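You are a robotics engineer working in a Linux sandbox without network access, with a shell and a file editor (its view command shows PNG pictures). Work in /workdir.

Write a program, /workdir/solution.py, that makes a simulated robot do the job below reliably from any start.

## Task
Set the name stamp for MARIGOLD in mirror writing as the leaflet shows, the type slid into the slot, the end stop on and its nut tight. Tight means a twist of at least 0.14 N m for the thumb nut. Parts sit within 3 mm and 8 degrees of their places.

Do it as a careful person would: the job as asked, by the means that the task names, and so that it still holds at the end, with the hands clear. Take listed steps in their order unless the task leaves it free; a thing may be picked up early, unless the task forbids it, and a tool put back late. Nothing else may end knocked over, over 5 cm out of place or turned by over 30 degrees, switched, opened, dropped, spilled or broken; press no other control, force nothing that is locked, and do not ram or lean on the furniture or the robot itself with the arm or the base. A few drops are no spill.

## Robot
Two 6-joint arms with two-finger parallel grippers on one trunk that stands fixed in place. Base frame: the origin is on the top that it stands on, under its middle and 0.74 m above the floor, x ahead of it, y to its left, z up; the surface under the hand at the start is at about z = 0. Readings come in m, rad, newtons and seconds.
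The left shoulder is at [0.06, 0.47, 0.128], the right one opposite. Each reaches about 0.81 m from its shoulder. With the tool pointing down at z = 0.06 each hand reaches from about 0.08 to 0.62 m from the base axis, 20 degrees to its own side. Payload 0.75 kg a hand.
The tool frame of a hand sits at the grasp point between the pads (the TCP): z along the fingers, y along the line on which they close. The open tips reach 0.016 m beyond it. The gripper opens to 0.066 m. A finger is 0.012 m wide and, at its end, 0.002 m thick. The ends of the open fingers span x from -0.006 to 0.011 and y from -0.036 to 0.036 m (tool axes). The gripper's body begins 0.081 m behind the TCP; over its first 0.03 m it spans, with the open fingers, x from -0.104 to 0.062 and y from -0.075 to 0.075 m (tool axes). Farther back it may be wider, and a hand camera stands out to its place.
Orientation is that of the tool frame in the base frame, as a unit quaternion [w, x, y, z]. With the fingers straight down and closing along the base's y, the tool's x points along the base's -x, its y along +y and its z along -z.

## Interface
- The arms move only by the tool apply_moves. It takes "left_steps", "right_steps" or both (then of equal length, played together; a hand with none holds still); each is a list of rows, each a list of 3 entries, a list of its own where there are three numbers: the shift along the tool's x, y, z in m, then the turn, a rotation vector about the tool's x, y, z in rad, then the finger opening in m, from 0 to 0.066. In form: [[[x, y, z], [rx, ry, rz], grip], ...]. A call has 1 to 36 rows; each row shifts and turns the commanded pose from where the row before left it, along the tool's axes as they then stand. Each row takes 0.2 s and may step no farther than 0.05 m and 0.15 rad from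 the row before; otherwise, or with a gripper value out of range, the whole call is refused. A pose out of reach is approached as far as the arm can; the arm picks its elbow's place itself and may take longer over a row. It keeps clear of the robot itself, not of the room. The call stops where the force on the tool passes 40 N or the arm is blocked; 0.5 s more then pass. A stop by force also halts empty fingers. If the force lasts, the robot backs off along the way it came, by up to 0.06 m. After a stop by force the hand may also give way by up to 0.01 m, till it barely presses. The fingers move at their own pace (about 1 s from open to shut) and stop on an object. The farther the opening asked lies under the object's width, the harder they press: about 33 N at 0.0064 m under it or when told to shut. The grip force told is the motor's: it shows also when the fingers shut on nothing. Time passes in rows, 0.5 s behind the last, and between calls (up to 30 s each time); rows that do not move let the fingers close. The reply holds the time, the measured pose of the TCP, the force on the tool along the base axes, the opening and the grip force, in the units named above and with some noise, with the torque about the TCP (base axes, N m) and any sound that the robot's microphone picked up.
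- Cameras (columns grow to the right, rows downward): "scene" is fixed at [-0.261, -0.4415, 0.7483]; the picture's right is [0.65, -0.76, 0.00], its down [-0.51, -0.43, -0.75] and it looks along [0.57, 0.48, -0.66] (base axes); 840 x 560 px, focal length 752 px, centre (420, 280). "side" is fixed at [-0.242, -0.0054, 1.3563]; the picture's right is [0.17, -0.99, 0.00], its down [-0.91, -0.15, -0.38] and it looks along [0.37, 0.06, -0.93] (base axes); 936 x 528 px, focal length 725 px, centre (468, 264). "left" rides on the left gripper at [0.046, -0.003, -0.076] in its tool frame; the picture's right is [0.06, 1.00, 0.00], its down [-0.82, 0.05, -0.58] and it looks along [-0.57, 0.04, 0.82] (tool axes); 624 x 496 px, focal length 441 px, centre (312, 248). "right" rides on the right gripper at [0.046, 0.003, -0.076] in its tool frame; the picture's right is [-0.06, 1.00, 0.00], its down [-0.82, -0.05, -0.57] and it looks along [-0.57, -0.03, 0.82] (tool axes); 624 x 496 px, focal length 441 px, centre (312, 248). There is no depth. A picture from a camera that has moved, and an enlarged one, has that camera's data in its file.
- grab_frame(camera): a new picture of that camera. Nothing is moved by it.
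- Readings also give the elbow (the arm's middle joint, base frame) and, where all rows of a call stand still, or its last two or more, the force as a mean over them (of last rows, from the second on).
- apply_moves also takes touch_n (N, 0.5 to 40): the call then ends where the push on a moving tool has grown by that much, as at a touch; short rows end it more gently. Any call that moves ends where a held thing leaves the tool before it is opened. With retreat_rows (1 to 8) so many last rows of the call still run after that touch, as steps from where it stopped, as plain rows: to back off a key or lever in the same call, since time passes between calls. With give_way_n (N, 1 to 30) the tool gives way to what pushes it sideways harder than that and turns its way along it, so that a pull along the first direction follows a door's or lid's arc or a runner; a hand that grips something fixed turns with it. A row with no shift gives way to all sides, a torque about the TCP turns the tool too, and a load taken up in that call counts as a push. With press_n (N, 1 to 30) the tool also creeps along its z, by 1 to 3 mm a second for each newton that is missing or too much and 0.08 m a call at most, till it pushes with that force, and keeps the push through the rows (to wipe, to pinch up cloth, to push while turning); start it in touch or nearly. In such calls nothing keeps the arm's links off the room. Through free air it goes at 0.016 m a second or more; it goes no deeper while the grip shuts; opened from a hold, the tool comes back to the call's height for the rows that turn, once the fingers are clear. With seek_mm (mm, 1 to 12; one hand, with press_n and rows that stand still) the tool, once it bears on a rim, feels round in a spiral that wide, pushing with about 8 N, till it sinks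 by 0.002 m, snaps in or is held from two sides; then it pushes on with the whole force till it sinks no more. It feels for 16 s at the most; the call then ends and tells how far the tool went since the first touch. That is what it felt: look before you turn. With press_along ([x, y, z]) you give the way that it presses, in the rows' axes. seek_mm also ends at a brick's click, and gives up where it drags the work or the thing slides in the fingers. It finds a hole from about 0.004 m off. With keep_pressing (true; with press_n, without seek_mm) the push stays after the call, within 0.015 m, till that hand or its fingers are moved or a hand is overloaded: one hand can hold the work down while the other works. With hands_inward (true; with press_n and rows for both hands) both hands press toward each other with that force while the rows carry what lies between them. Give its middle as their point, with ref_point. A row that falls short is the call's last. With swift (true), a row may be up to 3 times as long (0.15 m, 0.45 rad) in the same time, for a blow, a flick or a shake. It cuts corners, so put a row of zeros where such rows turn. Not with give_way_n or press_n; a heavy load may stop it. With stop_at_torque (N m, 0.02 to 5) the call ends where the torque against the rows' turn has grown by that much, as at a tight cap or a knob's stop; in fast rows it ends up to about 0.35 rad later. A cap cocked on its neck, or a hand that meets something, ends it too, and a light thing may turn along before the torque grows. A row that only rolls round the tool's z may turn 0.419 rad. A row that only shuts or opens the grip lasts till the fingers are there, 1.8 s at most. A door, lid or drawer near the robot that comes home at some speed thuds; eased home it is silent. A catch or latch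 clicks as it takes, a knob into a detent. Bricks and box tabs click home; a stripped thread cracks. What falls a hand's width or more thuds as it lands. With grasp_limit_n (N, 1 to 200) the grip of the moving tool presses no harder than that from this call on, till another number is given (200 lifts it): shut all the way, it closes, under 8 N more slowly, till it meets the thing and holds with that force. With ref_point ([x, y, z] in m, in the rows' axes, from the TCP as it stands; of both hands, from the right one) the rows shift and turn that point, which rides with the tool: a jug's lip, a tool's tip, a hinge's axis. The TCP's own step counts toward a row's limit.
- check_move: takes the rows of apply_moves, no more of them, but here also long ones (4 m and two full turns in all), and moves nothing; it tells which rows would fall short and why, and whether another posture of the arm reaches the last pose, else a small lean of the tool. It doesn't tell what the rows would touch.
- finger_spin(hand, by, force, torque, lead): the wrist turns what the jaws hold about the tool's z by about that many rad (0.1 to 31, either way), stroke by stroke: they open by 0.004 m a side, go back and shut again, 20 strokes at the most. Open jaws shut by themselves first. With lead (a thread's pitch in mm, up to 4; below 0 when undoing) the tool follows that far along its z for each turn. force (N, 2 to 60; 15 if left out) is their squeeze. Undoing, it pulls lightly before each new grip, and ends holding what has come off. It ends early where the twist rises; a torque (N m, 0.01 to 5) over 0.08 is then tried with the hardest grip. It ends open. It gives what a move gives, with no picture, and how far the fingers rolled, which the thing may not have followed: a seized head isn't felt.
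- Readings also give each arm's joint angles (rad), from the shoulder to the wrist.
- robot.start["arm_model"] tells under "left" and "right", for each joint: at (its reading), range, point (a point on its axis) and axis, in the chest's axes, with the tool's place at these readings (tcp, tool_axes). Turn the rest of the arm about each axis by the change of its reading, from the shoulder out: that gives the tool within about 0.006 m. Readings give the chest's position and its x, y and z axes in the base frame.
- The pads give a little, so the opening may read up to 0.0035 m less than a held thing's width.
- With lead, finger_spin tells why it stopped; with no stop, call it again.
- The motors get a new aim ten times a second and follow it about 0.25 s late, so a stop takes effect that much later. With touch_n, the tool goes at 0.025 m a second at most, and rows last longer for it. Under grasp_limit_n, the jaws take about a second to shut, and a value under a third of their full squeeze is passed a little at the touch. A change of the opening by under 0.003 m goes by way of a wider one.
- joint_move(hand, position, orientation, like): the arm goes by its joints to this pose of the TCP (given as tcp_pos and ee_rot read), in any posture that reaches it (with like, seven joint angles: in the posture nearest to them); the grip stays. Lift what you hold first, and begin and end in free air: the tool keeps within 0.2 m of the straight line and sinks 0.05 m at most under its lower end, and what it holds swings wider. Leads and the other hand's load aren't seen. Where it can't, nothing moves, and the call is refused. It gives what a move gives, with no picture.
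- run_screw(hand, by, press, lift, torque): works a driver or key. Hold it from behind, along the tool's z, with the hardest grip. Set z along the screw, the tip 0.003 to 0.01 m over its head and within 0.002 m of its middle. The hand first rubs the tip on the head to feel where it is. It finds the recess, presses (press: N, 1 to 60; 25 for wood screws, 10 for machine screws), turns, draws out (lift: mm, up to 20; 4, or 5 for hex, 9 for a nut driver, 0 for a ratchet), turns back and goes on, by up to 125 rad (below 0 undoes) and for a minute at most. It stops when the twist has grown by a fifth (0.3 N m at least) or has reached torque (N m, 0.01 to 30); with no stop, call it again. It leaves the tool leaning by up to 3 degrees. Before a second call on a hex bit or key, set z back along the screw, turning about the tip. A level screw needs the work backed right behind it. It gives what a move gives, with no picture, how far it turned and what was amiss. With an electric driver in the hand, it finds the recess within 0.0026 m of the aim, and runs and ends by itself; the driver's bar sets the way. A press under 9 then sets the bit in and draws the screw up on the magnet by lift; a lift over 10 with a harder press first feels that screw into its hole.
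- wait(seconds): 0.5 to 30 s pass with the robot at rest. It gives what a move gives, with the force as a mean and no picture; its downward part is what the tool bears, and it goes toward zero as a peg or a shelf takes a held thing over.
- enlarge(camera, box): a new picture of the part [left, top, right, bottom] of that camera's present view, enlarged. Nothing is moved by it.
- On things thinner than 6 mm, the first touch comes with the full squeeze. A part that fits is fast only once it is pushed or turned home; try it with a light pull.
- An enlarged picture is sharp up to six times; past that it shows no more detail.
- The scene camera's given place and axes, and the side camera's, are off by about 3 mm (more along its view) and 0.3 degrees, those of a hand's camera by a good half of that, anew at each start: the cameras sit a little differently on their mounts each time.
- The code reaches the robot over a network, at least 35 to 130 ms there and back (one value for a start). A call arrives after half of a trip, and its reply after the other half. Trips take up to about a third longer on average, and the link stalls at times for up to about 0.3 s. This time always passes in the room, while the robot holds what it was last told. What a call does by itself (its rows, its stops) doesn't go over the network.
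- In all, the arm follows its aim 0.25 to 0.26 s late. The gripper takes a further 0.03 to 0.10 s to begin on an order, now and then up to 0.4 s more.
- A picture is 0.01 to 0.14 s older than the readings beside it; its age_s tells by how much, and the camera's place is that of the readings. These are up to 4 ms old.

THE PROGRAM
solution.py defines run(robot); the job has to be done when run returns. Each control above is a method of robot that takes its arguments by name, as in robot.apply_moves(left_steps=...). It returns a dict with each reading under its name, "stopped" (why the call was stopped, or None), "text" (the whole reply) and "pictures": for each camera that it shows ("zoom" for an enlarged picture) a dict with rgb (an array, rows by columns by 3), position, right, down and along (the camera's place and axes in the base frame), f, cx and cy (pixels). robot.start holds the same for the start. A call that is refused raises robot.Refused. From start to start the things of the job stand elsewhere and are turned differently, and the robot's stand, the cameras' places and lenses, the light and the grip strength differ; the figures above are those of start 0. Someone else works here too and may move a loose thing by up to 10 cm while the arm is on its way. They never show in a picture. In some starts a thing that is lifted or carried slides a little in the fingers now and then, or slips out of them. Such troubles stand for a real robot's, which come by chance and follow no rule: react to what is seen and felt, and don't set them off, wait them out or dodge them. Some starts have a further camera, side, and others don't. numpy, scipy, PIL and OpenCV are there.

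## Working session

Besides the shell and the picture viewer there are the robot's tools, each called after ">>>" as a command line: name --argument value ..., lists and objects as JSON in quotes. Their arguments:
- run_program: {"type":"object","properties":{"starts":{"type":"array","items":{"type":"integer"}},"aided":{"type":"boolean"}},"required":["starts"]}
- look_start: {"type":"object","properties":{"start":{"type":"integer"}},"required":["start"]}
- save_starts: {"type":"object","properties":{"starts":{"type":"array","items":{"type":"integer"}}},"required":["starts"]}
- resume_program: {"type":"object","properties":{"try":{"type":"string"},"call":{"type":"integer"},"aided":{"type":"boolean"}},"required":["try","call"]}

Start 0 reads:
t: 0.0
left_tcp_pos: [0.3349, 0.1087, 0.2409]
left_ee_rot: [-0.005, 0.003, 1.0, 0.005]
left_wrist_force: [0.5, 0.1, 0.0]
left_moment: [-0.03, 0.01, -0.01]
left_opening: 0.0659
left_gripper_force: 0.1
left_joint angles: [0.92, 0.361, 0.0, 1.033, 0.002, 1.765, 0.915]
left_elbow: [0.158, 0.3411, 0.3879]
right_tcp_pos: [0.3757, -0.2497, 0.222]
right_ee_rot: [-0.005, -0.002, 1.0, -0.003]
right_wrist_force: [0.4, -0.4, 0.1]
right_moment: [-0.01, 0.03, 0.01]
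right_opening: 0.0659
right_gripper_force: 0.1
right_joint angles: [0.609, 0.094, 0.0, 1.473, 0.0, 1.587, 0.606]
right_elbow: [0.1319, -0.4198, 0.4211]
chest position: [0.0002, 0.0, 0.128]
chest axes: [[1.0, -0.0002, 0.0], [0.0002, 1.0, 0.0], [0.0, 0.0, 1.0]]
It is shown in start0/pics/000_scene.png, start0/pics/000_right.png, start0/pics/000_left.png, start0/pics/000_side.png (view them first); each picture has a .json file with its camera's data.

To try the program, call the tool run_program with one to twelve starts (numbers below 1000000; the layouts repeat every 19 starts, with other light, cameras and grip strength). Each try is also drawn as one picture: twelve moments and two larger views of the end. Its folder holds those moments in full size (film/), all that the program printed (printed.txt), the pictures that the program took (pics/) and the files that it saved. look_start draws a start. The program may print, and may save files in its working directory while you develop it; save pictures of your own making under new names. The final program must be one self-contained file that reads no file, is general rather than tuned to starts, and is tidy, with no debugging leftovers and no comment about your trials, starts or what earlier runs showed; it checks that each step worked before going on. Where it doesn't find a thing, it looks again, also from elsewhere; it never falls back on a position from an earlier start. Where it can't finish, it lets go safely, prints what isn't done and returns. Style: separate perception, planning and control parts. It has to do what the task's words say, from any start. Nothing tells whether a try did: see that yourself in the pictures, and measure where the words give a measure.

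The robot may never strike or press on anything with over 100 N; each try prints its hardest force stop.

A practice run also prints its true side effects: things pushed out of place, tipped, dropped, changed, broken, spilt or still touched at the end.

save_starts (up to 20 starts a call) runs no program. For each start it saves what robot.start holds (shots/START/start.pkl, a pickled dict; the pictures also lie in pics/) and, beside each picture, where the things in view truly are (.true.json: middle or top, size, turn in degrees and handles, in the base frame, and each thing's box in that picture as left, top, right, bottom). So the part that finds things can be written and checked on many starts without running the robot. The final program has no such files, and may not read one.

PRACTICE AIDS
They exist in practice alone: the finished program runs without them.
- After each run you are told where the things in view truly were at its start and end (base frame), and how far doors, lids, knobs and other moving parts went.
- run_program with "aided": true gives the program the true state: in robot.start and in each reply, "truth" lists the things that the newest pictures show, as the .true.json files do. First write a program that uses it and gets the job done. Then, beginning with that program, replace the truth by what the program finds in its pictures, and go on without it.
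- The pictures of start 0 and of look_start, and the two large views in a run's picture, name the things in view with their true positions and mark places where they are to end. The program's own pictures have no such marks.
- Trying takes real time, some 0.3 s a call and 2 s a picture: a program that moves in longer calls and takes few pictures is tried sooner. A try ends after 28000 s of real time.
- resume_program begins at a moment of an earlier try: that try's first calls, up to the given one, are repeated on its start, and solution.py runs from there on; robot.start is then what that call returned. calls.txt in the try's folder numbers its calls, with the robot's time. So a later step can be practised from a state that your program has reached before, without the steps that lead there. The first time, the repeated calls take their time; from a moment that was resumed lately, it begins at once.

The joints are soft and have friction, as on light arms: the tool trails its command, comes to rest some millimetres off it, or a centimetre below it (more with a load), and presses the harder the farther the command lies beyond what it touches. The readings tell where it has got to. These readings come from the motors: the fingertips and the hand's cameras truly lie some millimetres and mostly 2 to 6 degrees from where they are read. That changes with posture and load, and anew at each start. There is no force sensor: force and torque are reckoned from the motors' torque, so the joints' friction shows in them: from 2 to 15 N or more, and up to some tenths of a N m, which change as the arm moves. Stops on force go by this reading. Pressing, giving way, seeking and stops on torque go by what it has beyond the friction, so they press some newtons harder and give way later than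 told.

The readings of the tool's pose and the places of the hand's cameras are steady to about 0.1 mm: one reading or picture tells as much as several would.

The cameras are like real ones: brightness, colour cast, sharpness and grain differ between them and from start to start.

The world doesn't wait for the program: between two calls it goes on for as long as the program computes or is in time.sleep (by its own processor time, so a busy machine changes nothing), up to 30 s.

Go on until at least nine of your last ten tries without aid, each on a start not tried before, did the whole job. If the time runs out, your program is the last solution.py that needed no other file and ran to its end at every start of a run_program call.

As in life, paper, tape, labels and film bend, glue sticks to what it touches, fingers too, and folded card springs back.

```bash
cd /workdir; ls -laR . | head -50; cat start0/pics/*.json; nproc; free -g; python3 -c "import sys, numpy, scipy, cv2, PIL; print(sys.version, numpy.__version__, scipy.__version__, cv2.__version__, PIL.__version__)"; pip list 2>/dev/null
```

```text
.:
total 16
drwxr-xr-x  4 agent agent 4096 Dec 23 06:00 .
drwxr-xr-x 22 root  root  4096 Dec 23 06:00 ..
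drwxr-xr-x  2 agent agent 4096 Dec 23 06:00 pics
drwxr-xr-x  3 agent agent 4096 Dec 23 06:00 start0

./pics:
total 8
drwxr-xr-x 2 agent agent 4096 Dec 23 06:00 .
drwxr-xr-x 4 agent agent 4096 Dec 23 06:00 ..

./start0:
total 12
drwxr-xr-x 3 agent agent 4096 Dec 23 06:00 .
drwxr-xr-x 4 agent agent 4096 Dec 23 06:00 ..
drwxr-xr-x 2 agent agent 4096 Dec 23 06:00 pics

./start0/pics:
total 2108
drwxr-xr-x 2 agent agent   4096 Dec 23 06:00 .
drwxr-xr-x 3 agent agent   4096 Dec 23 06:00 ..
-rw-r--r-- 1 agent agent    195 Jan  1  1970 000_left.json
-rw-r--r-- 1 agent agent 364817 Jan  1  1970 000_left.png
-rw-r--r-- 1 agent agent    201 Jan  1  1970 000_right.json
-rw-r--r-- 1 agent agent 318947 Jan  1  1970 000_right.png
-rw-r--r-- 1 agent agent    196 Jan  1  1970 000_scene.json
-rw-r--r-- 1 agent agent 623198 Jan  1  1970 000_scene.png
-rw-r--r-- 1 agent agent    197 Jan  1  1970 000_side.json
-rw-r--r-- 1 agent agent 815194 Jan  1  1970 000_side.png
{"position": [0.2909, 0.1049, 0.3183], "right": [-0.0565, 0.9983, 0.0109], "down": [0.823, 0.0404, 0.5666], "along": [0.5652, 0.041, -0.824], "f": 441.3, "cx": 312.0, "cy": 248.0, "age_s": 0.039}{"position": [0.3298, -0.2478, 0.2979], "right": [0.0552, 0.9985, -0.0088], "down": [0.8232, -0.0406, 0.5663], "along": [0.5651, -0.0385, -0.8242], "f": 441.3, "cx": 312.0, "cy": 248.0, "age_s": 0.037}{"position": [-0.261, -0.4415, 0.7483], "right": [0.647, -0.7625, 0.0], "down": [-0.5061, -0.4294, -0.748], "along": [0.5704, 0.4839, -0.6637], "f": 752.2, "cx": 420.0, "cy": 280.0, "age_s": 0.03}{"position": [-0.242, -0.0054, 1.3563], "right": [0.1664, -0.9861, 0.0], "down": [-0.9126, -0.154, -0.3787], "along": [0.3735, 0.063, -0.9255], "f": 725.3, "cx": 468.0, "cy": 264.0, "age_s": 0.028}2
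               total        used        free      shared  buff/cache   available
Mem:               3           0           3           0           0           3
Swap:              0           0           0
3.13.15 (main, Aug  5 2026, 12:25:43) [GCC 15.3.0] 2.3.5 1.16.1 4.12.0 12.3.0
```

View /workdir/start0/pics/000_scene.png

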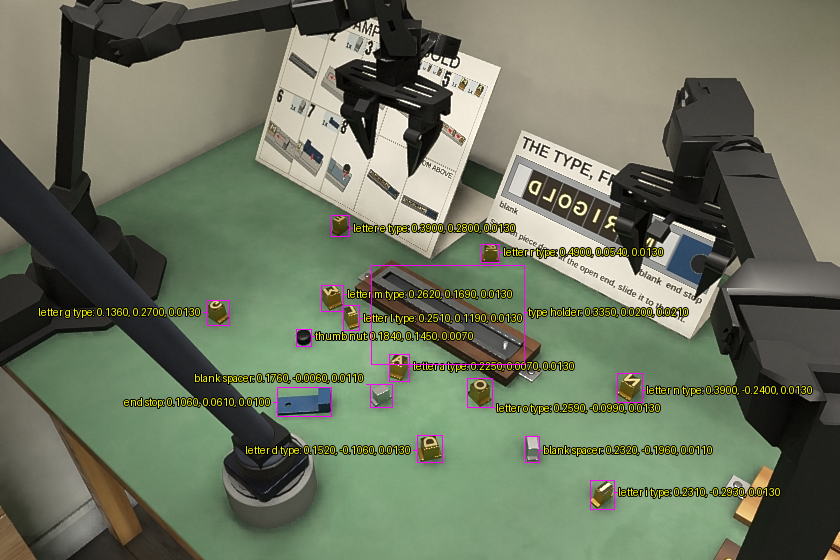

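View /workdir/start0/pics/000_right.png

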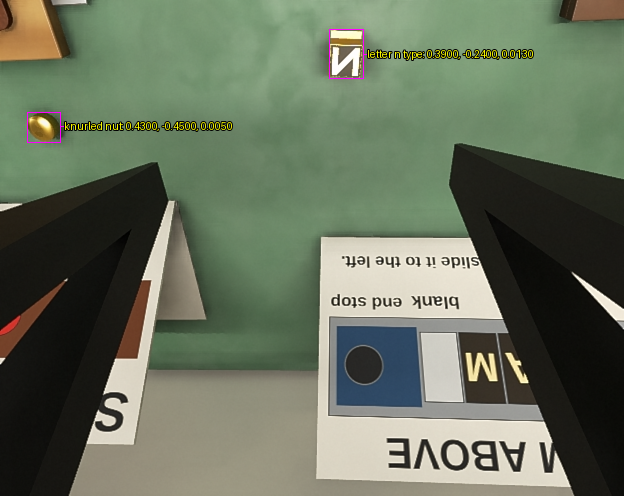

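View /workdir/start0/pics/000_left.png

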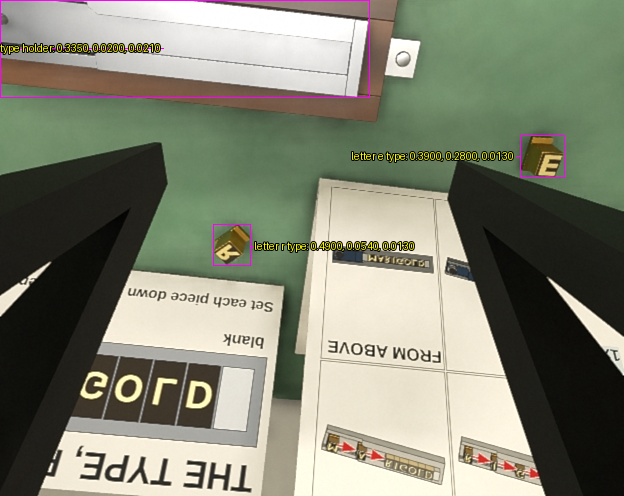

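View /workdir/start0/pics/000_side.png

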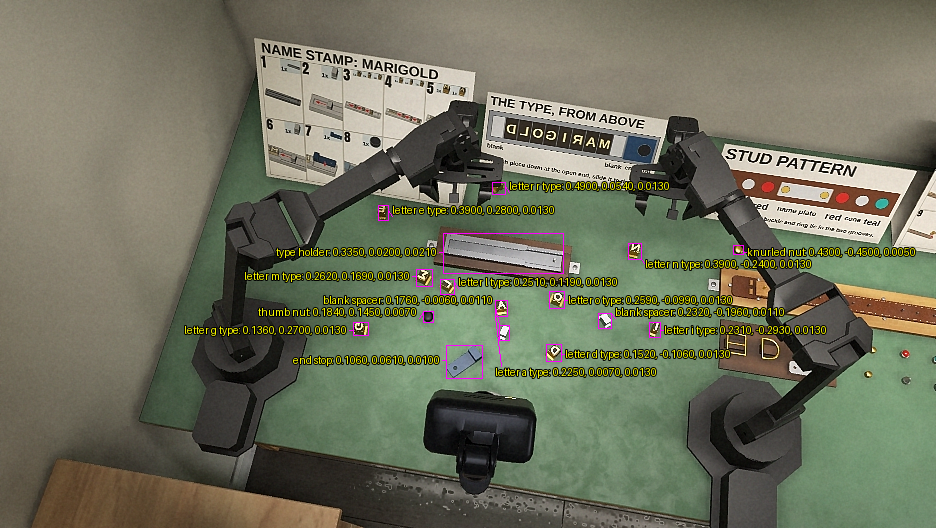

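>>> save_starts --starts '[0,1,2,3,4,5,6,7,8,9,10,11,12,13,14,15,16,17,18]'

```text
shots/0: start.pkl, pics/000_scene.true.json, pics/000_right.true.json, pics/000_left.true.json, pics/000_side.true.json
shots/1: start.pkl, pics/000_scene.true.json, pics/000_right.true.json, pics/000_left.true.json, pics/000_side.true.json
shots/2: start.pkl, pics/000_scene.true.json, pics/000_right.true.json, pics/000_left.true.json, pics/000_side.true.json
shots/3: start.pkl, pics/000_scene.true.json, pics/000_right.true.json, pics/000_left.true.json, pics/000_side.true.json
shots/4: start.pkl, pics/000_scene.true.json, pics/000_right.true.json, pics/000_left.true.json, pics/000_side.true.json
shots/5: start.pkl, pics/000_scene.true.json, pics/000_right.true.json, pics/000_left.true.json, pics/000_side.true.json
shots/6: start.pkl, pics/000_scene.true.json, pics/000_right.true.json, pics/000_left.true.json, pics/000_side.true.json
shots/7: start.pkl, pics/000_scene.true.json, pics/000_right.true.json, pics/000_left.true.json, pics/000_side.true.json
shots/8: start.pkl, pics/000_scene.true.json, pics/000_right.true.json, pics/000_left.true.json, pics/000_side.true.json
shots/9: start.pkl, pics/000_scene.true.json, pics/000_right.true.json, pics/000_left.true.json, pics/000_side.true.json
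shots/10: start.pkl, pics/000_scene.true.json, pics/000_right.true.json, pics/000_left.true.json, pics/000_side.true.json
shots/11: start.pkl, pics/000_scene.true.json, pics/000_right.true.json, pics/000_left.true.json, pics/000_side.true.json
shots/12: start.pkl, pics/000_scene.true.json, pics/000_right.true.json, pics/000_left.true.json, pics/000_side.true.json
shots/13: start.pkl, pics/000_scene.true.json, pics/000_right.true.json, pics/000_left.true.json, pics/000_side.true.json
shots/14: start.pkl, pics/000_scene.true.json, pics/000_right.true.json, pics/000_left.true.json, pics/000_side.true.json
shots/15: start.pkl, pics/000_scene.true.json, pics/000_right.true.json, pics/000_left.true.json, pics/000_side.true.json
shots/16: start.pkl, pics/000_scene.true.json, pics/000_right.true.json, pics/000_left.true.json, pics/000_side.true.json
shots/17: start.pkl, pics/000_scene.true.json, pics/000_right.true.json, pics/000_left.true.json, pics/000_side.true.json
shots/18: start.pkl, pics/000_scene.true.json, pics/000_right.true.json, pics/000_left.true.json, pics/000_side.true.json
```

```bash
cd /workdir; ls -R shots/0; for f in shots/0/pics/*.true.json; do echo $f; cat $f; echo; done; python3 -c "
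import pickle
d=pickle.load(open('shots/0/start.pkl','rb'))
for k,v in d.items():
    if k=='pictures':
        for c,p in v.items(): print(c,{a:(b if a!='rgb' else (b.shape,b.dtype)) for a,b in p.items()})
    else: print(k,':',v)
"
```

```text
shots/0:
pics
start.pkl

shots/0/pics:
000_left.json
000_left.png
000_left.true.json
000_right.json
000_right.png
000_right.true.json
000_scene.json
000_scene.png
000_scene.true.json
000_side.json
000_side.png
000_side.true.json
shots/0/pics/000_left.true.json
{"time_s": 0.0, "things": [{"name": "blank spacer", "centre": [0.176, -0.006, 0.011], "size": [0.012, 0.026, 0.021], "yaw": -104.0, "tilt": 0, "foot_top_z": [0.0, 0.021]}, {"name": "letter d type", "centre": [0.152, -0.106, 0.013], "size": [0.017, 0.026, 0.026], "yaw": -126.0, "tilt": 0, "foot_top_z": [0.0, 0.026]}, {"name": "letter l type", "centre": [0.251, 0.119, 0.013], "size": [0.014, 0.026, 0.026], "yaw": -24.0, "tilt": 0, "foot_top_z": [0.0, 0.026]}, {"name": "letter o type", "centre": [0.259, -0.099, 0.013], "size": [0.019, 0.026, 0.026], "yaw": 166.0, "tilt": 0, "foot_top_z": [0.0, 0.026]}, {"name": "letter g type", "centre": [0.136, 0.27, 0.013], "size": [0.017, 0.026, 0.026], "yaw": -177.0, "tilt": 0, "foot_top_z": [0.0, 0.026]}, {"name": "letter i type", "centre": [0.231, -0.293, 0.013], "size": [0.011, 0.026, 0.026], "yaw": 77.0, "tilt": 0, "foot_top_z": [0.0, 0.026]}, {"name": "letter r type", "centre": [0.49, 0.054, 0.013], "size": [0.016, 0.026, 0.026], "yaw": -137.0, "tilt": 0, "foot_top_z": [0.0, 0.026], "box": [213, 224, 250, 265]}, {"name": "letter a type", "centre": [0.225, 0.007, 0.013], "size": [0.018, 0.026, 0.026], "yaw": -72.0, "tilt": 0, "foot_top_z": [0.0, 0.026]}, {"name": "letter m type", "centre": [0.262, 0.169, 0.013], "size": [0.021, 0.026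, 0.026], "yaw": 163.0, "tilt": 0, "foot_top_z": [0.0, 0.026]}, {"name": "blank spacer", "centre": [0.232, -0.196, 0.011], "size": [0.012, 0.026, 0.021], "yaw": -49.0, "tilt": 0, "foot_top_z": [0.0, 0.021]}, {"name": "end stop", "centre": [0.106, 0.061, 0.01], "size": [0.068, 0.026, 0.019], "yaw": 135.0, "tilt": 0, "foot_top_z": [0.0, 0.019]}, {"name": "thumb nut", "centre": [0.184, 0.145, 0.007], "size": [0.02, 0.02, 0.014], "yaw": 27.0, "tilt": 0, "foot_top_z": [0.0, 0.014]}, {"name": "letter n type", "centre": [0.39, -0.24, 0.013], "size": [0.019, 0.026, 0.026], "yaw": -94.0, "tilt": 0, "foot_top_z": [0.0, 0.026]}, {"name": "type holder", "centre": [0.335, 0.02, 0.021], "size": [0.236, 0.044, 0.022], "yaw": -90.0, "tilt": 0, "foot_top_z": [0.01, 0.032], "box": [0, 0, 369, 97]}, {"name": "letter e type", "centre": [0.39, 0.28, 0.013], "size": [0.015, 0.026, 0.026], "yaw": -87.0, "tilt": 0, "foot_top_z": [0.0, 0.026], "box": [520, 135, 564, 177]}, {"name": "knurled nut", "centre": [0.43, -0.45, 0.005], "size": [0.018, 0.018, 0.01], "yaw": -90.0, "tilt": 0, "foot_top_z": [0.0, 0.011]}]}
shots/0/pics/000_right.true.json
{"time_s": 0.0, "things": [{"name": "blank spacer", "centre": [0.176, -0.006, 0.011], "size": [0.012, 0.026, 0.021], "yaw": -104.0, "tilt": 0, "foot_top_z": [0.0, 0.021]}, {"name": "letter d type", "centre": [0.152, -0.106, 0.013], "size": [0.017, 0.026, 0.026], "yaw": -126.0, "tilt": 0, "foot_top_z": [0.0, 0.026]}, {"name": "letter l type", "centre": [0.251, 0.119, 0.013], "size": [0.014, 0.026, 0.026], "yaw": -24.0, "tilt": 0, "foot_top_z": [0.0, 0.026]}, {"name": "letter o type", "centre": [0.259, -0.099, 0.013], "size": [0.019, 0.026, 0.026], "yaw": 166.0, "tilt": 0, "foot_top_z": [0.0, 0.026]}, {"name": "letter g type", "centre": [0.136, 0.27, 0.013],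 "size": [0.017, 0.026, 0.026], "yaw": -177.0, "tilt": 0, "foot_top_z": [0.0, 0.026]}, {"name": "letter i type", "centre": [0.231, -0.293, 0.013], "size": [0.011, 0.026, 0.026], "yaw": 77.0, "tilt": 0, "foot_top_z": [0.0, 0.026]}, {"name": "letter r type", "centre": [0.49, 0.054, 0.013], "size": [0.016, 0.026, 0.026], "yaw": -137.0, "tilt": 0, "foot_top_z": [0.0, 0.026]}, {"name": "letter a type", "centre": [0.225, 0.007, 0.013], "size": [0.018, 0.026, 0.026], "yaw": -72.0, "tilt": 0, "foot_top_z": [0.0, 0.026]}, {"name": "letter m type", "centre": [0.262, 0.169, 0.013], "size": [0.021, 0.026, 0.026], "yaw": 163.0, "tilt": 0, "foot_top_z": [0.0, 0.026]}, {"name": "blank spacer", "centre": [0.232, -0.196, 0.011], "size": [0.012, 0.026, 0.021], "yaw": -49.0, "tilt": 0, "foot_top_z": [0.0, 0.021]}, {"name": "end stop", "centre": [0.106, 0.061, 0.01], "size": [0.068, 0.026, 0.019], "yaw": 135.0, "tilt": 0, "foot_top_z": [0.0, 0.019]}, {"name": "thumb nut", "centre": [0.184, 0.145, 0.007], "size": [0.02, 0.02, 0.014], "yaw": 27.0, "tilt": 0, "foot_top_z": [0.0, 0.014]}, {"name": "letter n type", "centre": [0.39, -0.24, 0.013], "size": [0.019, 0.026, 0.026], "yaw": -94.0, "tilt": 0, "foot_top_z": [0.0, 0.026], "box": [329, 29, 363, 78]}, {"name": "type holder", "centre": [0.335, 0.02, 0.021], "size": [0.236, 0.044, 0.022], "yaw": -90.0, "tilt": 0, "foot_top_z": [0.01, 0.032]}, {"name": "letter e type", "centre": [0.39, 0.28, 0.013], "size": [0.015, 0.026, 0.026], "yaw": -87.0, "tilt": 0, "foot_top_z": [0.0, 0.026]}, {"name": "knurled nut", "centre": [0.43, -0.45, 0.005], "size": [0.018, 0.018, 0.01], "yaw": -90.0, "tilt": 0, "foot_top_z": [0.0, 0.011], "box": [27, 112, 60, 142]}]}
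shots/0/pics/000_scene.true.json
{"time_s": 0.0, "things": [{"name": "blank spacer", "centre": [0.176, -0.006, 0.011], "size": [0.012, 0.026, 0.021], "yaw": -104.0, "tilt": 0, "foot_top_z": [0.0, 0.021], "box": [370, 384, 392, 407]}, {"name": "letter d type", "centre": [0.152, -0.106, 0.013], "size": [0.017, 0.026, 0.026], "yaw": -126.0, "tilt": 0, "foot_top_z": [0.0, 0.026], "box": [417, 435, 442, 462]}, {"name": "letter l type", "centre": [0.251, 0.119, 0.013], "size": [0.014, 0.026, 0.026], "yaw": -24.0, "tilt": 0, "foot_top_z": [0.0, 0.026], "box": [343, 305, 359, 330]}, {"name": "letter o type", "centre": [0.259, -0.099, 0.013], "size": [0.019, 0.026, 0.026], "yaw": 166.0, "tilt": 0, "foot_top_z": [0.0, 0.026], "box": [467, 378, 492, 407]}, {"name": "letter g type", "centre": [0.136, 0.27, 0.013], "size": [0.017, 0.026, 0.026], "yaw": -177.0, "tilt": 0, "foot_top_z": [0.0, 0.026], "box": [207, 300, 229, 325]}, {"name": "letter i type", "centre": [0.231, -0.293, 0.013], "size": [0.011, 0.026, 0.026], "yaw": 77.0, "tilt": 0, "foot_top_z": [0.0, 0.026], "box": [590, 480, 614, 509]}, {"name": "letter r type", "centre": [0.49, 0.054, 0.013], "size": [0.016, 0.026, 0.026], "yaw": -137.0, "tilt": 0, "foot_top_z": [0.0, 0.026], "box": [481, 244, 499, 262]}, {"name": "letter a type", "centre": [0.225, 0.007, 0.013], "size": [0.018, 0.026, 0.026], "yaw": -72.0, "tilt": 0, "foot_top_z": [0.0, 0.026], "box": [389, 354, 409, 381]}, {"name": "letter m type", "centre": [0.262, 0.169, 0.013], "size": [0.021, 0.026, 0.026], "yaw": 163.0, "tilt": 0, "foot_top_z": [0.0, 0.026], "box": [321, 285, 343, 311]}, {"name": "blank spacer", "centre": [0.232, -0.196, 0.011], "size": [0.012, 0.026, 0.021], "yaw": -49.0, "tilt": 0, "foot_top_z": [0.0, 0.021], "box": [525, 436, 539, 462]}, {"name":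 "end stop", "centre": [0.106, 0.061, 0.01], "size": [0.068, 0.026, 0.019], "yaw": 135.0, "tilt": 0, "foot_top_z": [0.0, 0.019], "box": [277, 387, 331, 416]}, {"name": "thumb nut", "centre": [0.184, 0.145, 0.007], "size": [0.02, 0.02, 0.014], "yaw": 27.0, "tilt": 0, "foot_top_z": [0.0, 0.014], "box": [296, 329, 311, 346]}, {"name": "letter n type", "centre": [0.39, -0.24, 0.013], "size": [0.019, 0.026, 0.026], "yaw": -94.0, "tilt": 0, "foot_top_z": [0.0, 0.026], "box": [617, 373, 642, 402]}, {"name": "type holder", "centre": [0.335, 0.02, 0.021], "size": [0.236, 0.044, 0.022], "yaw": -90.0, "tilt": 0, "foot_top_z": [0.01, 0.032], "box": [371, 265, 524, 364]}, {"name": "letter e type", "centre": [0.39, 0.28, 0.013], "size": [0.015, 0.026, 0.026], "yaw": -87.0, "tilt": 0, "foot_top_z": [0.0, 0.026], "box": [331, 215, 349, 236]}, {"name": "knurled nut", "centre": [0.43, -0.45, 0.005], "size": [0.018, 0.018, 0.01], "yaw": -90.0, "tilt": 0, "foot_top_z": [0.0, 0.011]}]}
shots/0/pics/000_side.true.json
{"time_s": 0.0, "things": [{"name": "blank spacer", "centre": [0.176, -0.006, 0.011], "size": [0.012, 0.026, 0.021], "yaw": -104.0, "tilt": 0, "foot_top_z": [0.0, 0.021], "box": [499, 325, 509, 340]}, {"name": "letter d type", "centre": [0.152, -0.106, 0.013], "size": [0.017, 0.026, 0.026], "yaw": -126.0, "tilt": 0, "foot_top_z": [0.0, 0.026], "box": [546, 344, 561, 361]}, {"name": "letter l type", "centre": [0.251, 0.119, 0.013], "size": [0.014, 0.026, 0.026], "yaw": -24.0, "tilt": 0, "foot_top_z": [0.0, 0.026], "box": [440, 279, 454, 294]}, {"name": "letter o type", "centre": [0.259, -0.099, 0.013], "size": [0.019, 0.026, 0.026], "yaw": 166.0, "tilt": 0, "foot_top_z": [0.0, 0.026], "box": [549, 291, 564, 308]}, {"name": "letter g type", "centre": [0.136, 0.27, 0.013], "size":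 [0.017, 0.026, 0.026], "yaw": -177.0, "tilt": 0, "foot_top_z": [0.0, 0.026], "box": [353, 322, 368, 335]}, {"name": "letter i type", "centre": [0.231, -0.293, 0.013], "size": [0.011, 0.026, 0.026], "yaw": 77.0, "tilt": 0, "foot_top_z": [0.0, 0.026], "box": [649, 322, 660, 337]}, {"name": "letter r type", "centre": [0.49, 0.054, 0.013], "size": [0.016, 0.026, 0.026], "yaw": -137.0, "tilt": 0, "foot_top_z": [0.0, 0.026], "box": [492, 182, 505, 194]}, {"name": "letter a type", "centre": [0.225, 0.007, 0.013], "size": [0.018, 0.026, 0.026], "yaw": -72.0, "tilt": 0, "foot_top_z": [0.0, 0.026], "box": [495, 300, 507, 316]}, {"name": "letter m type", "centre": [0.262, 0.169, 0.013], "size": [0.021, 0.026, 0.026], "yaw": 163.0, "tilt": 0, "foot_top_z": [0.0, 0.026], "box": [416, 269, 432, 286]}, {"name": "blank spacer", "centre": [0.232, -0.196, 0.011], "size": [0.012, 0.026, 0.021], "yaw": -49.0, "tilt": 0, "foot_top_z": [0.0, 0.021], "box": [598, 313, 611, 328]}, {"name": "end stop", "centre": [0.106, 0.061, 0.01], "size": [0.068, 0.026, 0.019], "yaw": 135.0, "tilt": 0, "foot_top_z": [0.0, 0.019], "box": [446, 345, 482, 378]}, {"name": "thumb nut", "centre": [0.184, 0.145, 0.007], "size": [0.02, 0.02, 0.014], "yaw": 27.0, "tilt": 0, "foot_top_z": [0.0, 0.014], "box": [423, 311, 433, 322]}, {"name": "letter n type", "centre": [0.39, -0.24, 0.013], "size": [0.019, 0.026, 0.026], "yaw": -94.0, "tilt": 0, "foot_top_z": [0.0, 0.026], "box": [628, 243, 641, 259]}, {"name": "type holder", "centre": [0.335, 0.02, 0.021], "size": [0.236, 0.044, 0.022], "yaw": -90.0, "tilt": 0, "foot_top_z": [0.01, 0.032], "box": [443, 233, 563, 273]}, {"name": "letter e type", "centre": [0.39, 0.28, 0.013], "size": [0.015, 0.026, 0.026], "yaw": -87.0, "tilt": 0, "foot_top_z": [0.0, 0.026], "box": [378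, 205, 388, 220]}, {"name": "knurled nut", "centre": [0.43, -0.45, 0.005], "size": [0.018, 0.018, 0.01], "yaw": -90.0, "tilt": 0, "foot_top_z": [0.0, 0.011], "box": [733, 245, 743, 254]}]}
stopped : None
text : t: 0.0
left_tcp_pos: [0.3349, 0.1087, 0.2409]
left_ee_rot: [-0.005, 0.003, 1.0, 0.005]
left_wrist_force: [0.5, 0.1, 0.0]
left_moment: [-0.03, 0.01, -0.01]
left_opening: 0.0659
left_gripper_force: 0.1
left_joint angles: [0.92, 0.361, 0.0, 1.033, 0.002, 1.765, 0.915]
left_elbow: [0.158, 0.3411, 0.3879]
right_tcp_pos: [0.3757, -0.2497, 0.222]
right_ee_rot: [-0.005, -0.002, 1.0, -0.003]
right_wrist_force: [0.4, -0.4, 0.1]
right_moment: [-0.01, 0.03, 0.01]
right_opening: 0.0659
right_gripper_force: 0.1
right_joint angles: [0.609, 0.094, 0.0, 1.473, 0.0, 1.587, 0.606]
right_elbow: [0.1319, -0.4198, 0.4211]
chest position: [0.0002, 0.0, 0.128]
chest axes: [[1.0, -0.0002, 0.0], [0.0002, 1.0, 0.0], [0.0, 0.0, 1.0]]
t : 0.0
left_tcp_pos : [0.3349, 0.1087, 0.2409]
left_ee_rot : [-0.005, 0.003, 1.0, 0.005]
left_wrist_force : [0.5, 0.1, 0.0]
left_moment : [-0.03, 0.01, -0.01]
left_opening : 0.0659
left_gripper_force : 0.1
left_joint angles : [0.92, 0.361, 0.0, 1.033, 0.002, 1.765, 0.915]
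left_elbow : [0.158, 0.3411, 0.3879]
right_tcp_pos : [0.3757, -0.2497, 0.222]
right_ee_rot : [-0.005, -0.002, 1.0, -0.003]
right_wrist_force : [0.4, -0.4, 0.1]
right_moment : [-0.01, 0.03, 0.01]
right_opening : 0.0659
right_gripper_force : 0.1
right_joint angles : [0.609, 0.094, 0.0, 1.473, 0.0, 1.587, 0.606]
right_elbow : [0.1319, -0.4198, 0.4211]
chest position : [0.0002, 0.0, 0.128]
chest axes : [[1.0, -0.0002, 0.0], [0.0002, 1.0, 0.0], [0.0, 0.0, 1.0]]
scene {'position': array([-0.261 , -0.4415,  0.7483]), 'right': array([ 0.647 , -0.7625,  0.    ]), 'down': array([-0.5061, -0.4294, -0.748 ]), 'along': array([ 0.5704,  0.4839, -0.6637]), 'f': 752.2, 'cx': 420.0, 'cy': 280.0, 'age_s': 0.03, 'rgb': ((560, 840, 3), dtype('uint8'))}
right {'position': array([ 0.3298, -0.2478,  0.2979]), 'right': array([ 0.0552,  0.9985, -0.0088]), 'down': array([ 0.8232, -0.0406,  0.5663]), 'along': array([ 0.5651, -0.0385, -0.8242]), 'f': 441.3, 'cx': 312.0, 'cy': 248.0, 'age_s': 0.037, 'rgb': ((496, 624, 3), dtype('uint8'))}
left {'position': array([0.2909, 0.1049, 0.3183]), 'right': array([-0.0565,  0.9983,  0.0109]), 'down': array([0.823 , 0.0404, 0.5666]), 'along': array([ 0.5652,  0.041 , -0.824 ]), 'f': 441.3, 'cx': 312.0, 'cy': 248.0, 'age_s': 0.039, 'rgb': ((496, 624, 3), dtype('uint8'))}
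side {'position': array([-0.242 , -0.0054,  1.3563]), 'right': array([ 0.1664, -0.9861,  0.    ]), 'down': array([-0.9126, -0.154 , -0.3787]), 'along': array([ 0.3735,  0.063 , -0.9255]), 'f': 725.3, 'cx': 468.0, 'cy': 264.0, 'age_s': 0.028, 'rgb': ((528, 936, 3), dtype('uint8'))}
arm_model : {'left': {'at': [0.91926, 0.36059, 0.0, 1.03254, 0.00227, 1.76383, 0.91438], 'range': [[-3.05433, 3.05433], [-1.81514, 1.22173], [0.0, 0.0], [0.03491, 3.10669], [-3.05433, 3.05433], [-1.8326, 2.19911], [-3.05433, 3.05433]], 'point': [[0.06, 0.47, -0.048], [0.06, 0.47, 0.0], [0.06, 0.47, 0.0], [0.158, 0.3415, 0.2597], [0.2774, 0.185, 0.2951], [0.3371, 0.1068, 0.3127], [0.3359, 0.1079, 0.208]], 'axis': [[0.0, 0.0, -1.0], [0.7951, 0.6065, 0.0], [0.0, 0.0, 0.0], [0.7951, 0.6065, 0.0], [-0.5969, 0.7826, -0.1767], [0.7953, 0.6062, -0.0022], [0.0112, -0.011, 0.9999]], 'slides': [False, False, False, False, False, False, False], 'tcp': [0.3349, 0.1089, 0.113], 'tool_axes': [[-0.9999, 0.0044, 0.0104], [0.0045, 0.9999, 0.0109], [-0.0104, 0.011, -0.9999]]}, 'right': {'at': [0.60912, 0.09495, 0.0, 1.47341, 0.00035, 1.58685, 0.60511], 'range': [[-3.05433, 3.05433], [-1.81514, 1.22173], [0.0, 0.0], [0.03491, 3.10669], [-3.05433, 3.05433], [-1.8326, 2.19911], [-3.05433, 3.05433]], 'point': [[0.06, -0.47, -0.048], [0.06, -0.47, 0.0], [0.06, -0.47, 0.0], [0.1319, -0.4198, 0.293], [0.296, -0.3054, 0.2935], [0.378, -0.2481, 0.2938], [0.3768, -0.2489, 0.1891]], 'axis': [[0.0, 0.0, 1.0], [-0.5722, 0.8201, 0.0], [0.0, 0.0, 0.0], [-0.5722, 0.8201, 0.0], [0.8201, 0.5722, 0.0025], [-0.5722, 0.8201, 0.0004], [-0.0113, -0.0073, -0.9999]], 'slides': [False, False, False, False, False, False, False], 'tcp': [0.3758, -0.2496, 0.0941], 'tool_axes': [[-0.9999, -0.0032, 0.0105], [-0.0033, 1.0, -0.0073], [-0.0105, -0.0073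, -0.9999]]}}
```

```bash
cd /workdir; mkdir -p dev tmp; cat > dev/mont.py <<'EOF'
import sys, numpy as np, cv2
def montage(ims, cols, size=None):
    if size is None: size=(ims[0].shape[1], ims[0].shape[0])
    ims=[cv2.resize(i,size,interpolation=cv2.INTER_AREA if i.shape[1]>size[0] else cv2.INTER_CUBIC) for i in ims]
    while len(ims)%cols: ims.append(np.zeros_like(ims[0]))
    return np.vstack([np.hstack(ims[i:i+cols]) for i in range(0,len(ims),cols)])
if __name__=='__main__':
    out=sys.argv[1]; cols=int(sys.argv[2]); w=int(sys.argv[3])
    ims=[cv2.imread(f) for f in sys.argv[4:]]
    h=int(w*ims[0].shape[0]/ims[0].shape[1])
    ims=[cv2.resize(i,(w,h),interpolation=cv2.INTER_AREA) for i in ims]
    for i,f in zip(ims,sys.argv[4:]):
        cv2.putText(i,f[-28:],(3,14),cv2.FONT_HERSHEY_SIMPLEX,0.45,(0,255,255),1)
    cv2.imwrite(out,montage(ims,cols))
EOF
python3 dev/mont.py tmp/a.png 3 660 shots/{1,2,3,4,5,6,7,8,9}/pics/000_scene.png
python3 dev/mont.py tmp/b.png 3 660 shots/{10,11,12,13,14,15,16,17,18}/pics/000_scene.png
python3 - <<'EOF'
import json,pickle
for s in range(19):
    t=json.load(open(f'/workdir/shots/{s}/pics/000_scene.true.json'))['things']
    d=pickle.load(open(f'/workdir/shots/{s}/start.pkl','rb'))
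    print(s,list(d['pictures']),d['pictures']['scene']['position'],d['pictures']['scene']['f'],d['left_tcp_pos'],d['right_tcp_pos'], d['chest position'])
    print('   ',' '.join(f"{x['name'].replace('letter ','').replace(' type','').replace(' spacer','')}({x['centre'][0]:.2f},{x['centre'][1]:.2f},{x['yaw']:.0f}{'' if 'box' in x else ' NB'})" for x in t))
EOF
```

```text
0 ['scene', 'right', 'left', 'side'] [-0.261  -0.4415  0.7483] 752.2 [0.3349, 0.1087, 0.2409] [0.3757, -0.2497, 0.222] [0.0002, 0.0, 0.128]
    blank(0.18,-0.01,-104) d(0.15,-0.11,-126) l(0.25,0.12,-24) o(0.26,-0.10,166) g(0.14,0.27,-177) i(0.23,-0.29,77) r(0.49,0.05,-137) a(0.23,0.01,-72) m(0.26,0.17,163) blank(0.23,-0.20,-49) end stop(0.11,0.06,135) thumb nut(0.18,0.14,27) n(0.39,-0.24,-94) type holder(0.34,0.02,-90) e(0.39,0.28,-87) knurled nut(0.43,-0.45,-90 NB)
1 ['scene', 'right', 'left', 'side'] [-0.3419 -0.5196  0.9235] 769.3 [0.2997, 0.3966, 0.3255] [0.3953, -0.4695, 0.2037] [0.0001, 0.0002, 0.1281]
    blank(0.07,0.19,60) d(0.08,0.04,163) l(0.15,0.03,112) o(0.15,-0.05,22) g(0.29,0.33,17) i(0.18,-0.19,77) r(0.17,0.17,-124) a(0.36,0.03,41) m(0.14,0.12,-132) blank(0.21,0.03,-24) end stop(0.36,-0.08,-126) thumb nut(0.22,0.30,-7) pattern card(0.50,-0.50,-90) knurled nut(0.38,-0.47,-90 NB) knurled nut(0.38,-0.40,-90 NB) collar strap(0.29,-0.65,-90)
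2 ['scene', 'right', 'left', 'side'] [-0.0535 -0.4824  0.8237] 620.5 [0.3372, 0.2468, 0.2224] [0.3404, -0.0907, 0.2202] [-0.0, 0.0001, 0.1279]
    blank(0.24,0.16,-144) d(0.18,-0.06,-69) l(0.37,0.26,115) o(0.28,-0.21,57 NB) g(0.22,0.10,98) i(0.32,-0.14,-3 NB) r(0.29,0.33,-101) a(0.17,-0.22,105) m(0.12,0.24,-2) blank(0.23,-0.10,-87) end stop(0.20,0.21,-81) thumb nut(0.23,0.03,102) e(0.39,0.33,-87) n(0.39,-0.19,-94 NB) type holder(0.34,0.07,-90) leaflet(0.55,0.39,-83)
3 ['scene', 'right', 'left', 'side'] [-0.325  -0.4342  0.752 ] 745.8 [0.3217, 0.1451, 0.2217] [0.3301, -0.1227, 0.2214] [0.0, 0.0001, 0.128]
    blank(0.13,0.04,20) d(0.14,-0.23,176) l(0.23,0.15,150) o(0.26,-0.17,14) g(0.22,-0.05,-173) i(0.08,-0.10,-11) r(0.25,0.03,-26) a(0.19,-0.11,117) m(0.13,0.12,-131) blank(0.39,0.09,49) end stop(0.14,0.31,-155) thumb nut(0.29,0.26,-77) type holder(0.34,0.02,-90) pattern card(0.51,-0.14,-99) n(0.39,-0.24,-94) e(0.39,0.28,-87)
4 ['scene', 'right', 'left', 'side'] [-0.3447 -0.6199  0.6705] 769.3 [0.3584, 0.3323, 0.303] [0.3955, -0.4694, 0.2037] [0.0001, -0.0001, 0.1281]
    blank(0.24,0.21,-170) d(0.19,-0.08,137) l(0.04,0.29,142) o(0.42,0.00,46) g(0.21,0.10,-163) i(0.09,0.11,-86) r(0.29,0.31,121) a(0.27,-0.13,-93) m(0.20,0.17,96) blank(0.26,0.10,132) end stop(0.06,-0.16,-166) thumb nut(0.44,-0.08,-8) knurled nut(0.43,-0.47,-90) knurled nut(0.43,-0.40,-90) pattern card(0.55,-0.50,-90) collar strap(0.34,-0.65,-90)
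5 ['scene', 'right', 'left', 'side'] [-0.3174 -0.5213  0.9861] 769.3 [0.3045, 0.3264, 0.2963] [0.3955, -0.4699, 0.2037] [0.0001, 0.0, 0.128]
    blank(0.21,0.17,-74) d(0.23,-0.10,171) l(0.39,0.19,156) o(0.22,0.12,138) g(0.27,0.39,34) i(0.41,0.11,141) r(0.06,0.25,-135) a(0.16,0.10,143) m(0.20,0.05,-171) blank(0.35,-0.15,-174) end stop(0.14,-0.19,0) thumb nut(0.22,0.33,-42) knurled nut(0.43,-0.42,-90 NB) pattern card(0.55,-0.45,-90) collar strap(0.34,-0.60,-90) knurled nut(0.43,-0.35,-90 NB)
6 ['scene', 'right', 'left', 'side'] [ 0.4362 -0.9543  0.8662] 769.3 [0.2779, 0.2194, 0.3103] [0.3492, -0.0501, 0.2203] [-0.0001, 0.0002, 0.1279]
    blank(0.41,0.36,45) d(0.43,-0.14,-113) l(0.23,0.20,153) o(0.25,-0.12,88) g(0.17,-0.07,-35) i(0.17,0.05,33) r(0.26,0.28,-74) a(0.29,-0.26,-55) m(0.23,0.04,12) blank(0.43,-0.08,96) end stop(0.21,0.12,-108) thumb nut(0.27,0.22,-48) type holder(0.34,0.02,-90) n(0.39,-0.24,-94) pattern card(0.57,-0.15,-96) e(0.39,0.28,-87)
7 ['scene', 'right', 'left', 'side'] [-0.3221 -0.3635  0.7776] 769.3 [0.3194, 0.151, 0.2787] [0.3159, -0.157, 0.2218] [0.0, 0.0, 0.1279]
    blank(0.20,0.20,-160) d(0.38,-0.02,-140) l(0.14,0.09,-77) o(0.20,-0.07,150) g(0.38,0.06,-154) i(0.08,0.11,-69) r(0.20,0.04,16) a(0.24,-0.25,-58) m(0.14,0.02,-104) blank(0.38,-0.14,156) end stop(0.15,-0.19,16) thumb nut(0.37,-0.10,-68) n(0.34,-0.24,-94) pattern card(0.48,-0.13,-90) type holder(0.28,0.02,-90) e(0.34,0.28,-87)
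8 ['scene', 'right', 'left', 'side'] [-0.2036  0.5157  0.9528] 769.3 [0.3153, 0.1579, 0.2215] [0.3462, -0.0685, 0.2422] [0.0, -0.0001, 0.128]
    blank(0.29,0.19,-150) d(0.42,0.03,-144) l(0.23,0.10,77) o(0.24,0.04,-166) g(0.28,0.33,88 NB) i(0.42,-0.09,-17) r(0.11,0.04,147) a(0.17,0.04,178) m(0.22,0.33,101) blank(0.24,-0.15,173) end stop(0.20,-0.03,82) thumb nut(0.25,0.19,-63) type holder(0.34,0.02,-90) e(0.39,0.28,-87 NB) pattern card(0.52,-0.15,-91) n(0.39,-0.24,-94)
9 ['scene', 'right', 'left', 'side'] [-0.3786  0.4831  0.8375] 769.3 [0.3135, 0.2772, 0.3249] [0.3951, -0.4698, 0.2032] [-0.0, 0.0, 0.128]
    blank(0.27,0.02,95) d(0.21,-0.03,82) l(0.16,-0.06,179) o(0.11,-0.03,8) g(0.17,0.27,111) i(0.45,-0.32,-154) r(0.36,0.38,-47) a(0.33,-0.21,-161) m(0.33,0.24,-65) blank(0.23,0.18,-173) end stop(0.40,0.22,57) thumb nut(0.44,-0.08,107) knurled nut(0.43,-0.45,-90) knurled nut(0.43,-0.52,-90) pattern card(0.55,-0.55,-90) buckle(0.23,-0.45,-90)
10 ['scene', 'right', 'left', 'side'] [-0.0947 -0.0026  0.6502] 344.8 [0.327, 0.1315, 0.2216] [0.3301, -0.1243, 0.2211] [-0.0001, 0.0001, 0.1279]
    blank(0.20,-0.03,48) d(0.27,0.15,-37) l(0.23,0.30,157) o(0.17,-0.22,127) g(0.22,0.16,72) i(0.27,-0.12,-72) r(0.31,0.24,-166) a(0.37,-0.19,-102) m(0.19,0.28,-107) blank(0.16,-0.08,101) end stop(0.13,-0.33,-121) thumb nut(0.41,-0.09,122) type holder(0.34,0.02,-90) n(0.39,-0.24,-94) e(0.39,0.28,-87) pattern card(0.55,-0.15,-86)
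11 ['scene', 'right', 'left', 'side'] [-0.1852 -0.2679  0.9413] 629.2 [0.284, 0.3077, 0.325] [0.2886, -0.0075, 0.2201] [0.0, 0.0, 0.128]
    blank(0.16,0.17,128) d(0.15,0.01,92) l(0.08,0.17,106) o(0.09,-0.04,-54) g(0.15,0.06,73) i(0.35,-0.11,-132) r(0.23,0.32,-61) a(0.21,-0.20,93) m(0.21,0.26,-168) blank(0.17,-0.08,113) end stop(0.37,0.03,-69) thumb nut(0.21,0.09,-160) type holder(0.28,0.07,-90) pattern card(0.50,-0.07,-97) n(0.34,-0.19,-94 NB) e(0.34,0.33,-87)
12 ['scene', 'right', 'left', 'side'] [-0.1656 -0.3848  0.9365] 753.6 [0.303, 0.1823, 0.2856] [0.3398, -0.0934, 0.2207] [0.0, -0.0, 0.1279]
    blank(0.29,0.23,86) d(0.25,-0.07,127) l(0.14,0.20,-35) o(0.25,0.08,58) g(0.22,0.18,-130) i(0.27,-0.12,84) r(0.42,-0.07,-164) a(0.30,-0.18,-18) m(0.24,0.01,-125) blank(0.12,-0.14,-116) end stop(0.35,0.14,169) thumb nut(0.23,-0.14,-19) type holder(0.34,-0.03,-90) pattern card(0.52,-0.17,-91) e(0.39,0.23,-87) n(0.39,-0.29,-94 NB)
13 ['scene', 'right', 'left', 'side'] [-0.3374  0.5291  0.9913] 719.9 [0.3678, 0.1969, 0.2215] [0.3401, -0.0923, 0.2207] [-0.0, 0.0, 0.1282]
    blank(0.21,0.12,-106) d(0.13,0.00,133) l(0.35,0.44,-72) o(0.24,-0.15,-130) g(0.35,0.34,44) i(0.31,-0.08,129) r(0.02,0.22,113) a(0.10,-0.05,-22) m(0.42,0.19,-88) blank(0.34,-0.19,-152) end stop(0.22,0.35,21) thumb nut(0.16,0.12,83) n(0.39,-0.14,-94) type holder(0.34,0.12,-90) pattern card(0.56,-0.04,-73) e(0.39,0.38,-87 NB)
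14 ['scene', 'right', 'left', 'side'] [-0.3988 -0.6311  0.7381] 769.3 [0.3008, 0.3772, 0.2435] [0.3956, -0.4704, 0.2035] [-0.0001, -0.0001, 0.1282]
    blank(0.27,-0.00,22) d(0.20,-0.07,-57) l(0.31,0.36,92) o(0.22,0.22,-26) g(0.42,0.07,87) i(0.14,-0.12,93) r(0.08,0.33,-59) a(0.21,0.04,-34) m(0.20,-0.02,-36) blank(0.33,-0.14,-94) end stop(0.31,-0.22,-174) thumb nut(0.36,-0.06,-129) knurled nut(0.43,-0.42,-90 NB) pattern card(0.55,-0.45,-90) collar strap(0.34,-0.60,-90) knurled nut(0.43,-0.35,-90 NB)
15 ['scene', 'right', 'left', 'side'] [-0.3053 -0.7808  1.0534] 769.3 [0.4399, 0.3426, 0.2219] [0.3467, -0.0665, 0.2202] [0.0002, -0.0001, 0.1279]
    blank(0.27,0.27,-143) d(0.24,-0.15,-58) l(0.27,0.03,25) o(0.39,-0.17,24) g(0.32,0.25,-98) i(0.12,-0.13,-43) r(0.10,0.24,1) a(0.20,-0.14,-73) m(0.28,0.19,-143) blank(0.39,0.03,-127) end stop(0.22,-0.03,-159) thumb nut(0.24,0.39,54) leaflet(0.55,0.29,-85) type holder(0.34,0.02,-90) e(0.39,0.28,-87) pattern card(0.55,-0.14,-81)
16 ['scene', 'right', 'left', 'side'] [-0.2969 -0.5544  0.6435] 769.3 [0.3364, 0.1058, 0.2207] [0.3277, -0.1301, 0.2214] [0.0, 0.0001, 0.1281]
    blank(0.17,0.02,-127) d(0.18,-0.07,-92) l(0.21,-0.10,92) o(0.31,-0.27,-107) g(0.21,0.28,10) i(0.22,0.01,-166) r(0.37,0.28,29) a(0.26,-0.16,179) m(0.26,-0.09,-85) blank(0.40,-0.06,-151) end stop(0.39,0.14,115) thumb nut(0.42,0.08,-17) type holder(0.34,-0.03,-90) e(0.39,0.23,-87) pattern card(0.54,-0.13,-96) n(0.39,-0.29,-94)
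17 ['scene', 'right', 'left', 'side'] [-0.1963 -0.3492  0.9245] 632.9 [0.3153, 0.159, 0.222] [0.33, -0.1237, 0.2211] [-0.0001, -0.0001, 0.1281]
    blank(0.23,0.06,21) d(0.07,-0.05,172) l(0.13,0.07,-142) o(0.29,-0.30,-131) g(0.36,0.33,-28) i(0.45,0.03,127) r(0.34,0.25,-114) a(0.34,-0.18,-149) m(0.24,-0.10,37) blank(0.15,-0.04,54) end stop(0.24,0.24,-177) thumb nut(0.45,0.09,39) type holder(0.34,0.02,-90) n(0.39,-0.24,-94) e(0.39,0.28,-87) pattern card(0.57,-0.08,-81)
18 ['scene', 'right', 'left', 'side'] [ 0.1446 -0.5095  0.9479] 675.9 [0.3894, 0.2619, 0.2219] [0.3516, -0.0369, 0.2197] [-0.0002, -0.0001, 0.1281]
    blank(0.13,0.28,94) d(0.34,-0.23,-168) l(0.44,0.03,162) o(0.40,-0.17,-31) g(0.15,0.10,-138) i(0.15,0.03,145) r(0.17,0.21,34) a(0.11,-0.26,-22) m(0.43,-0.04,120) blank(0.23,0.03,-22) end stop(0.24,-0.19,-155 NB) thumb nut(0.25,0.29,-86) leaflet(0.55,0.29,-98) e(0.39,0.28,-87) type holder(0.34,0.02,-90) n(0.39,-0.24,-94)
```

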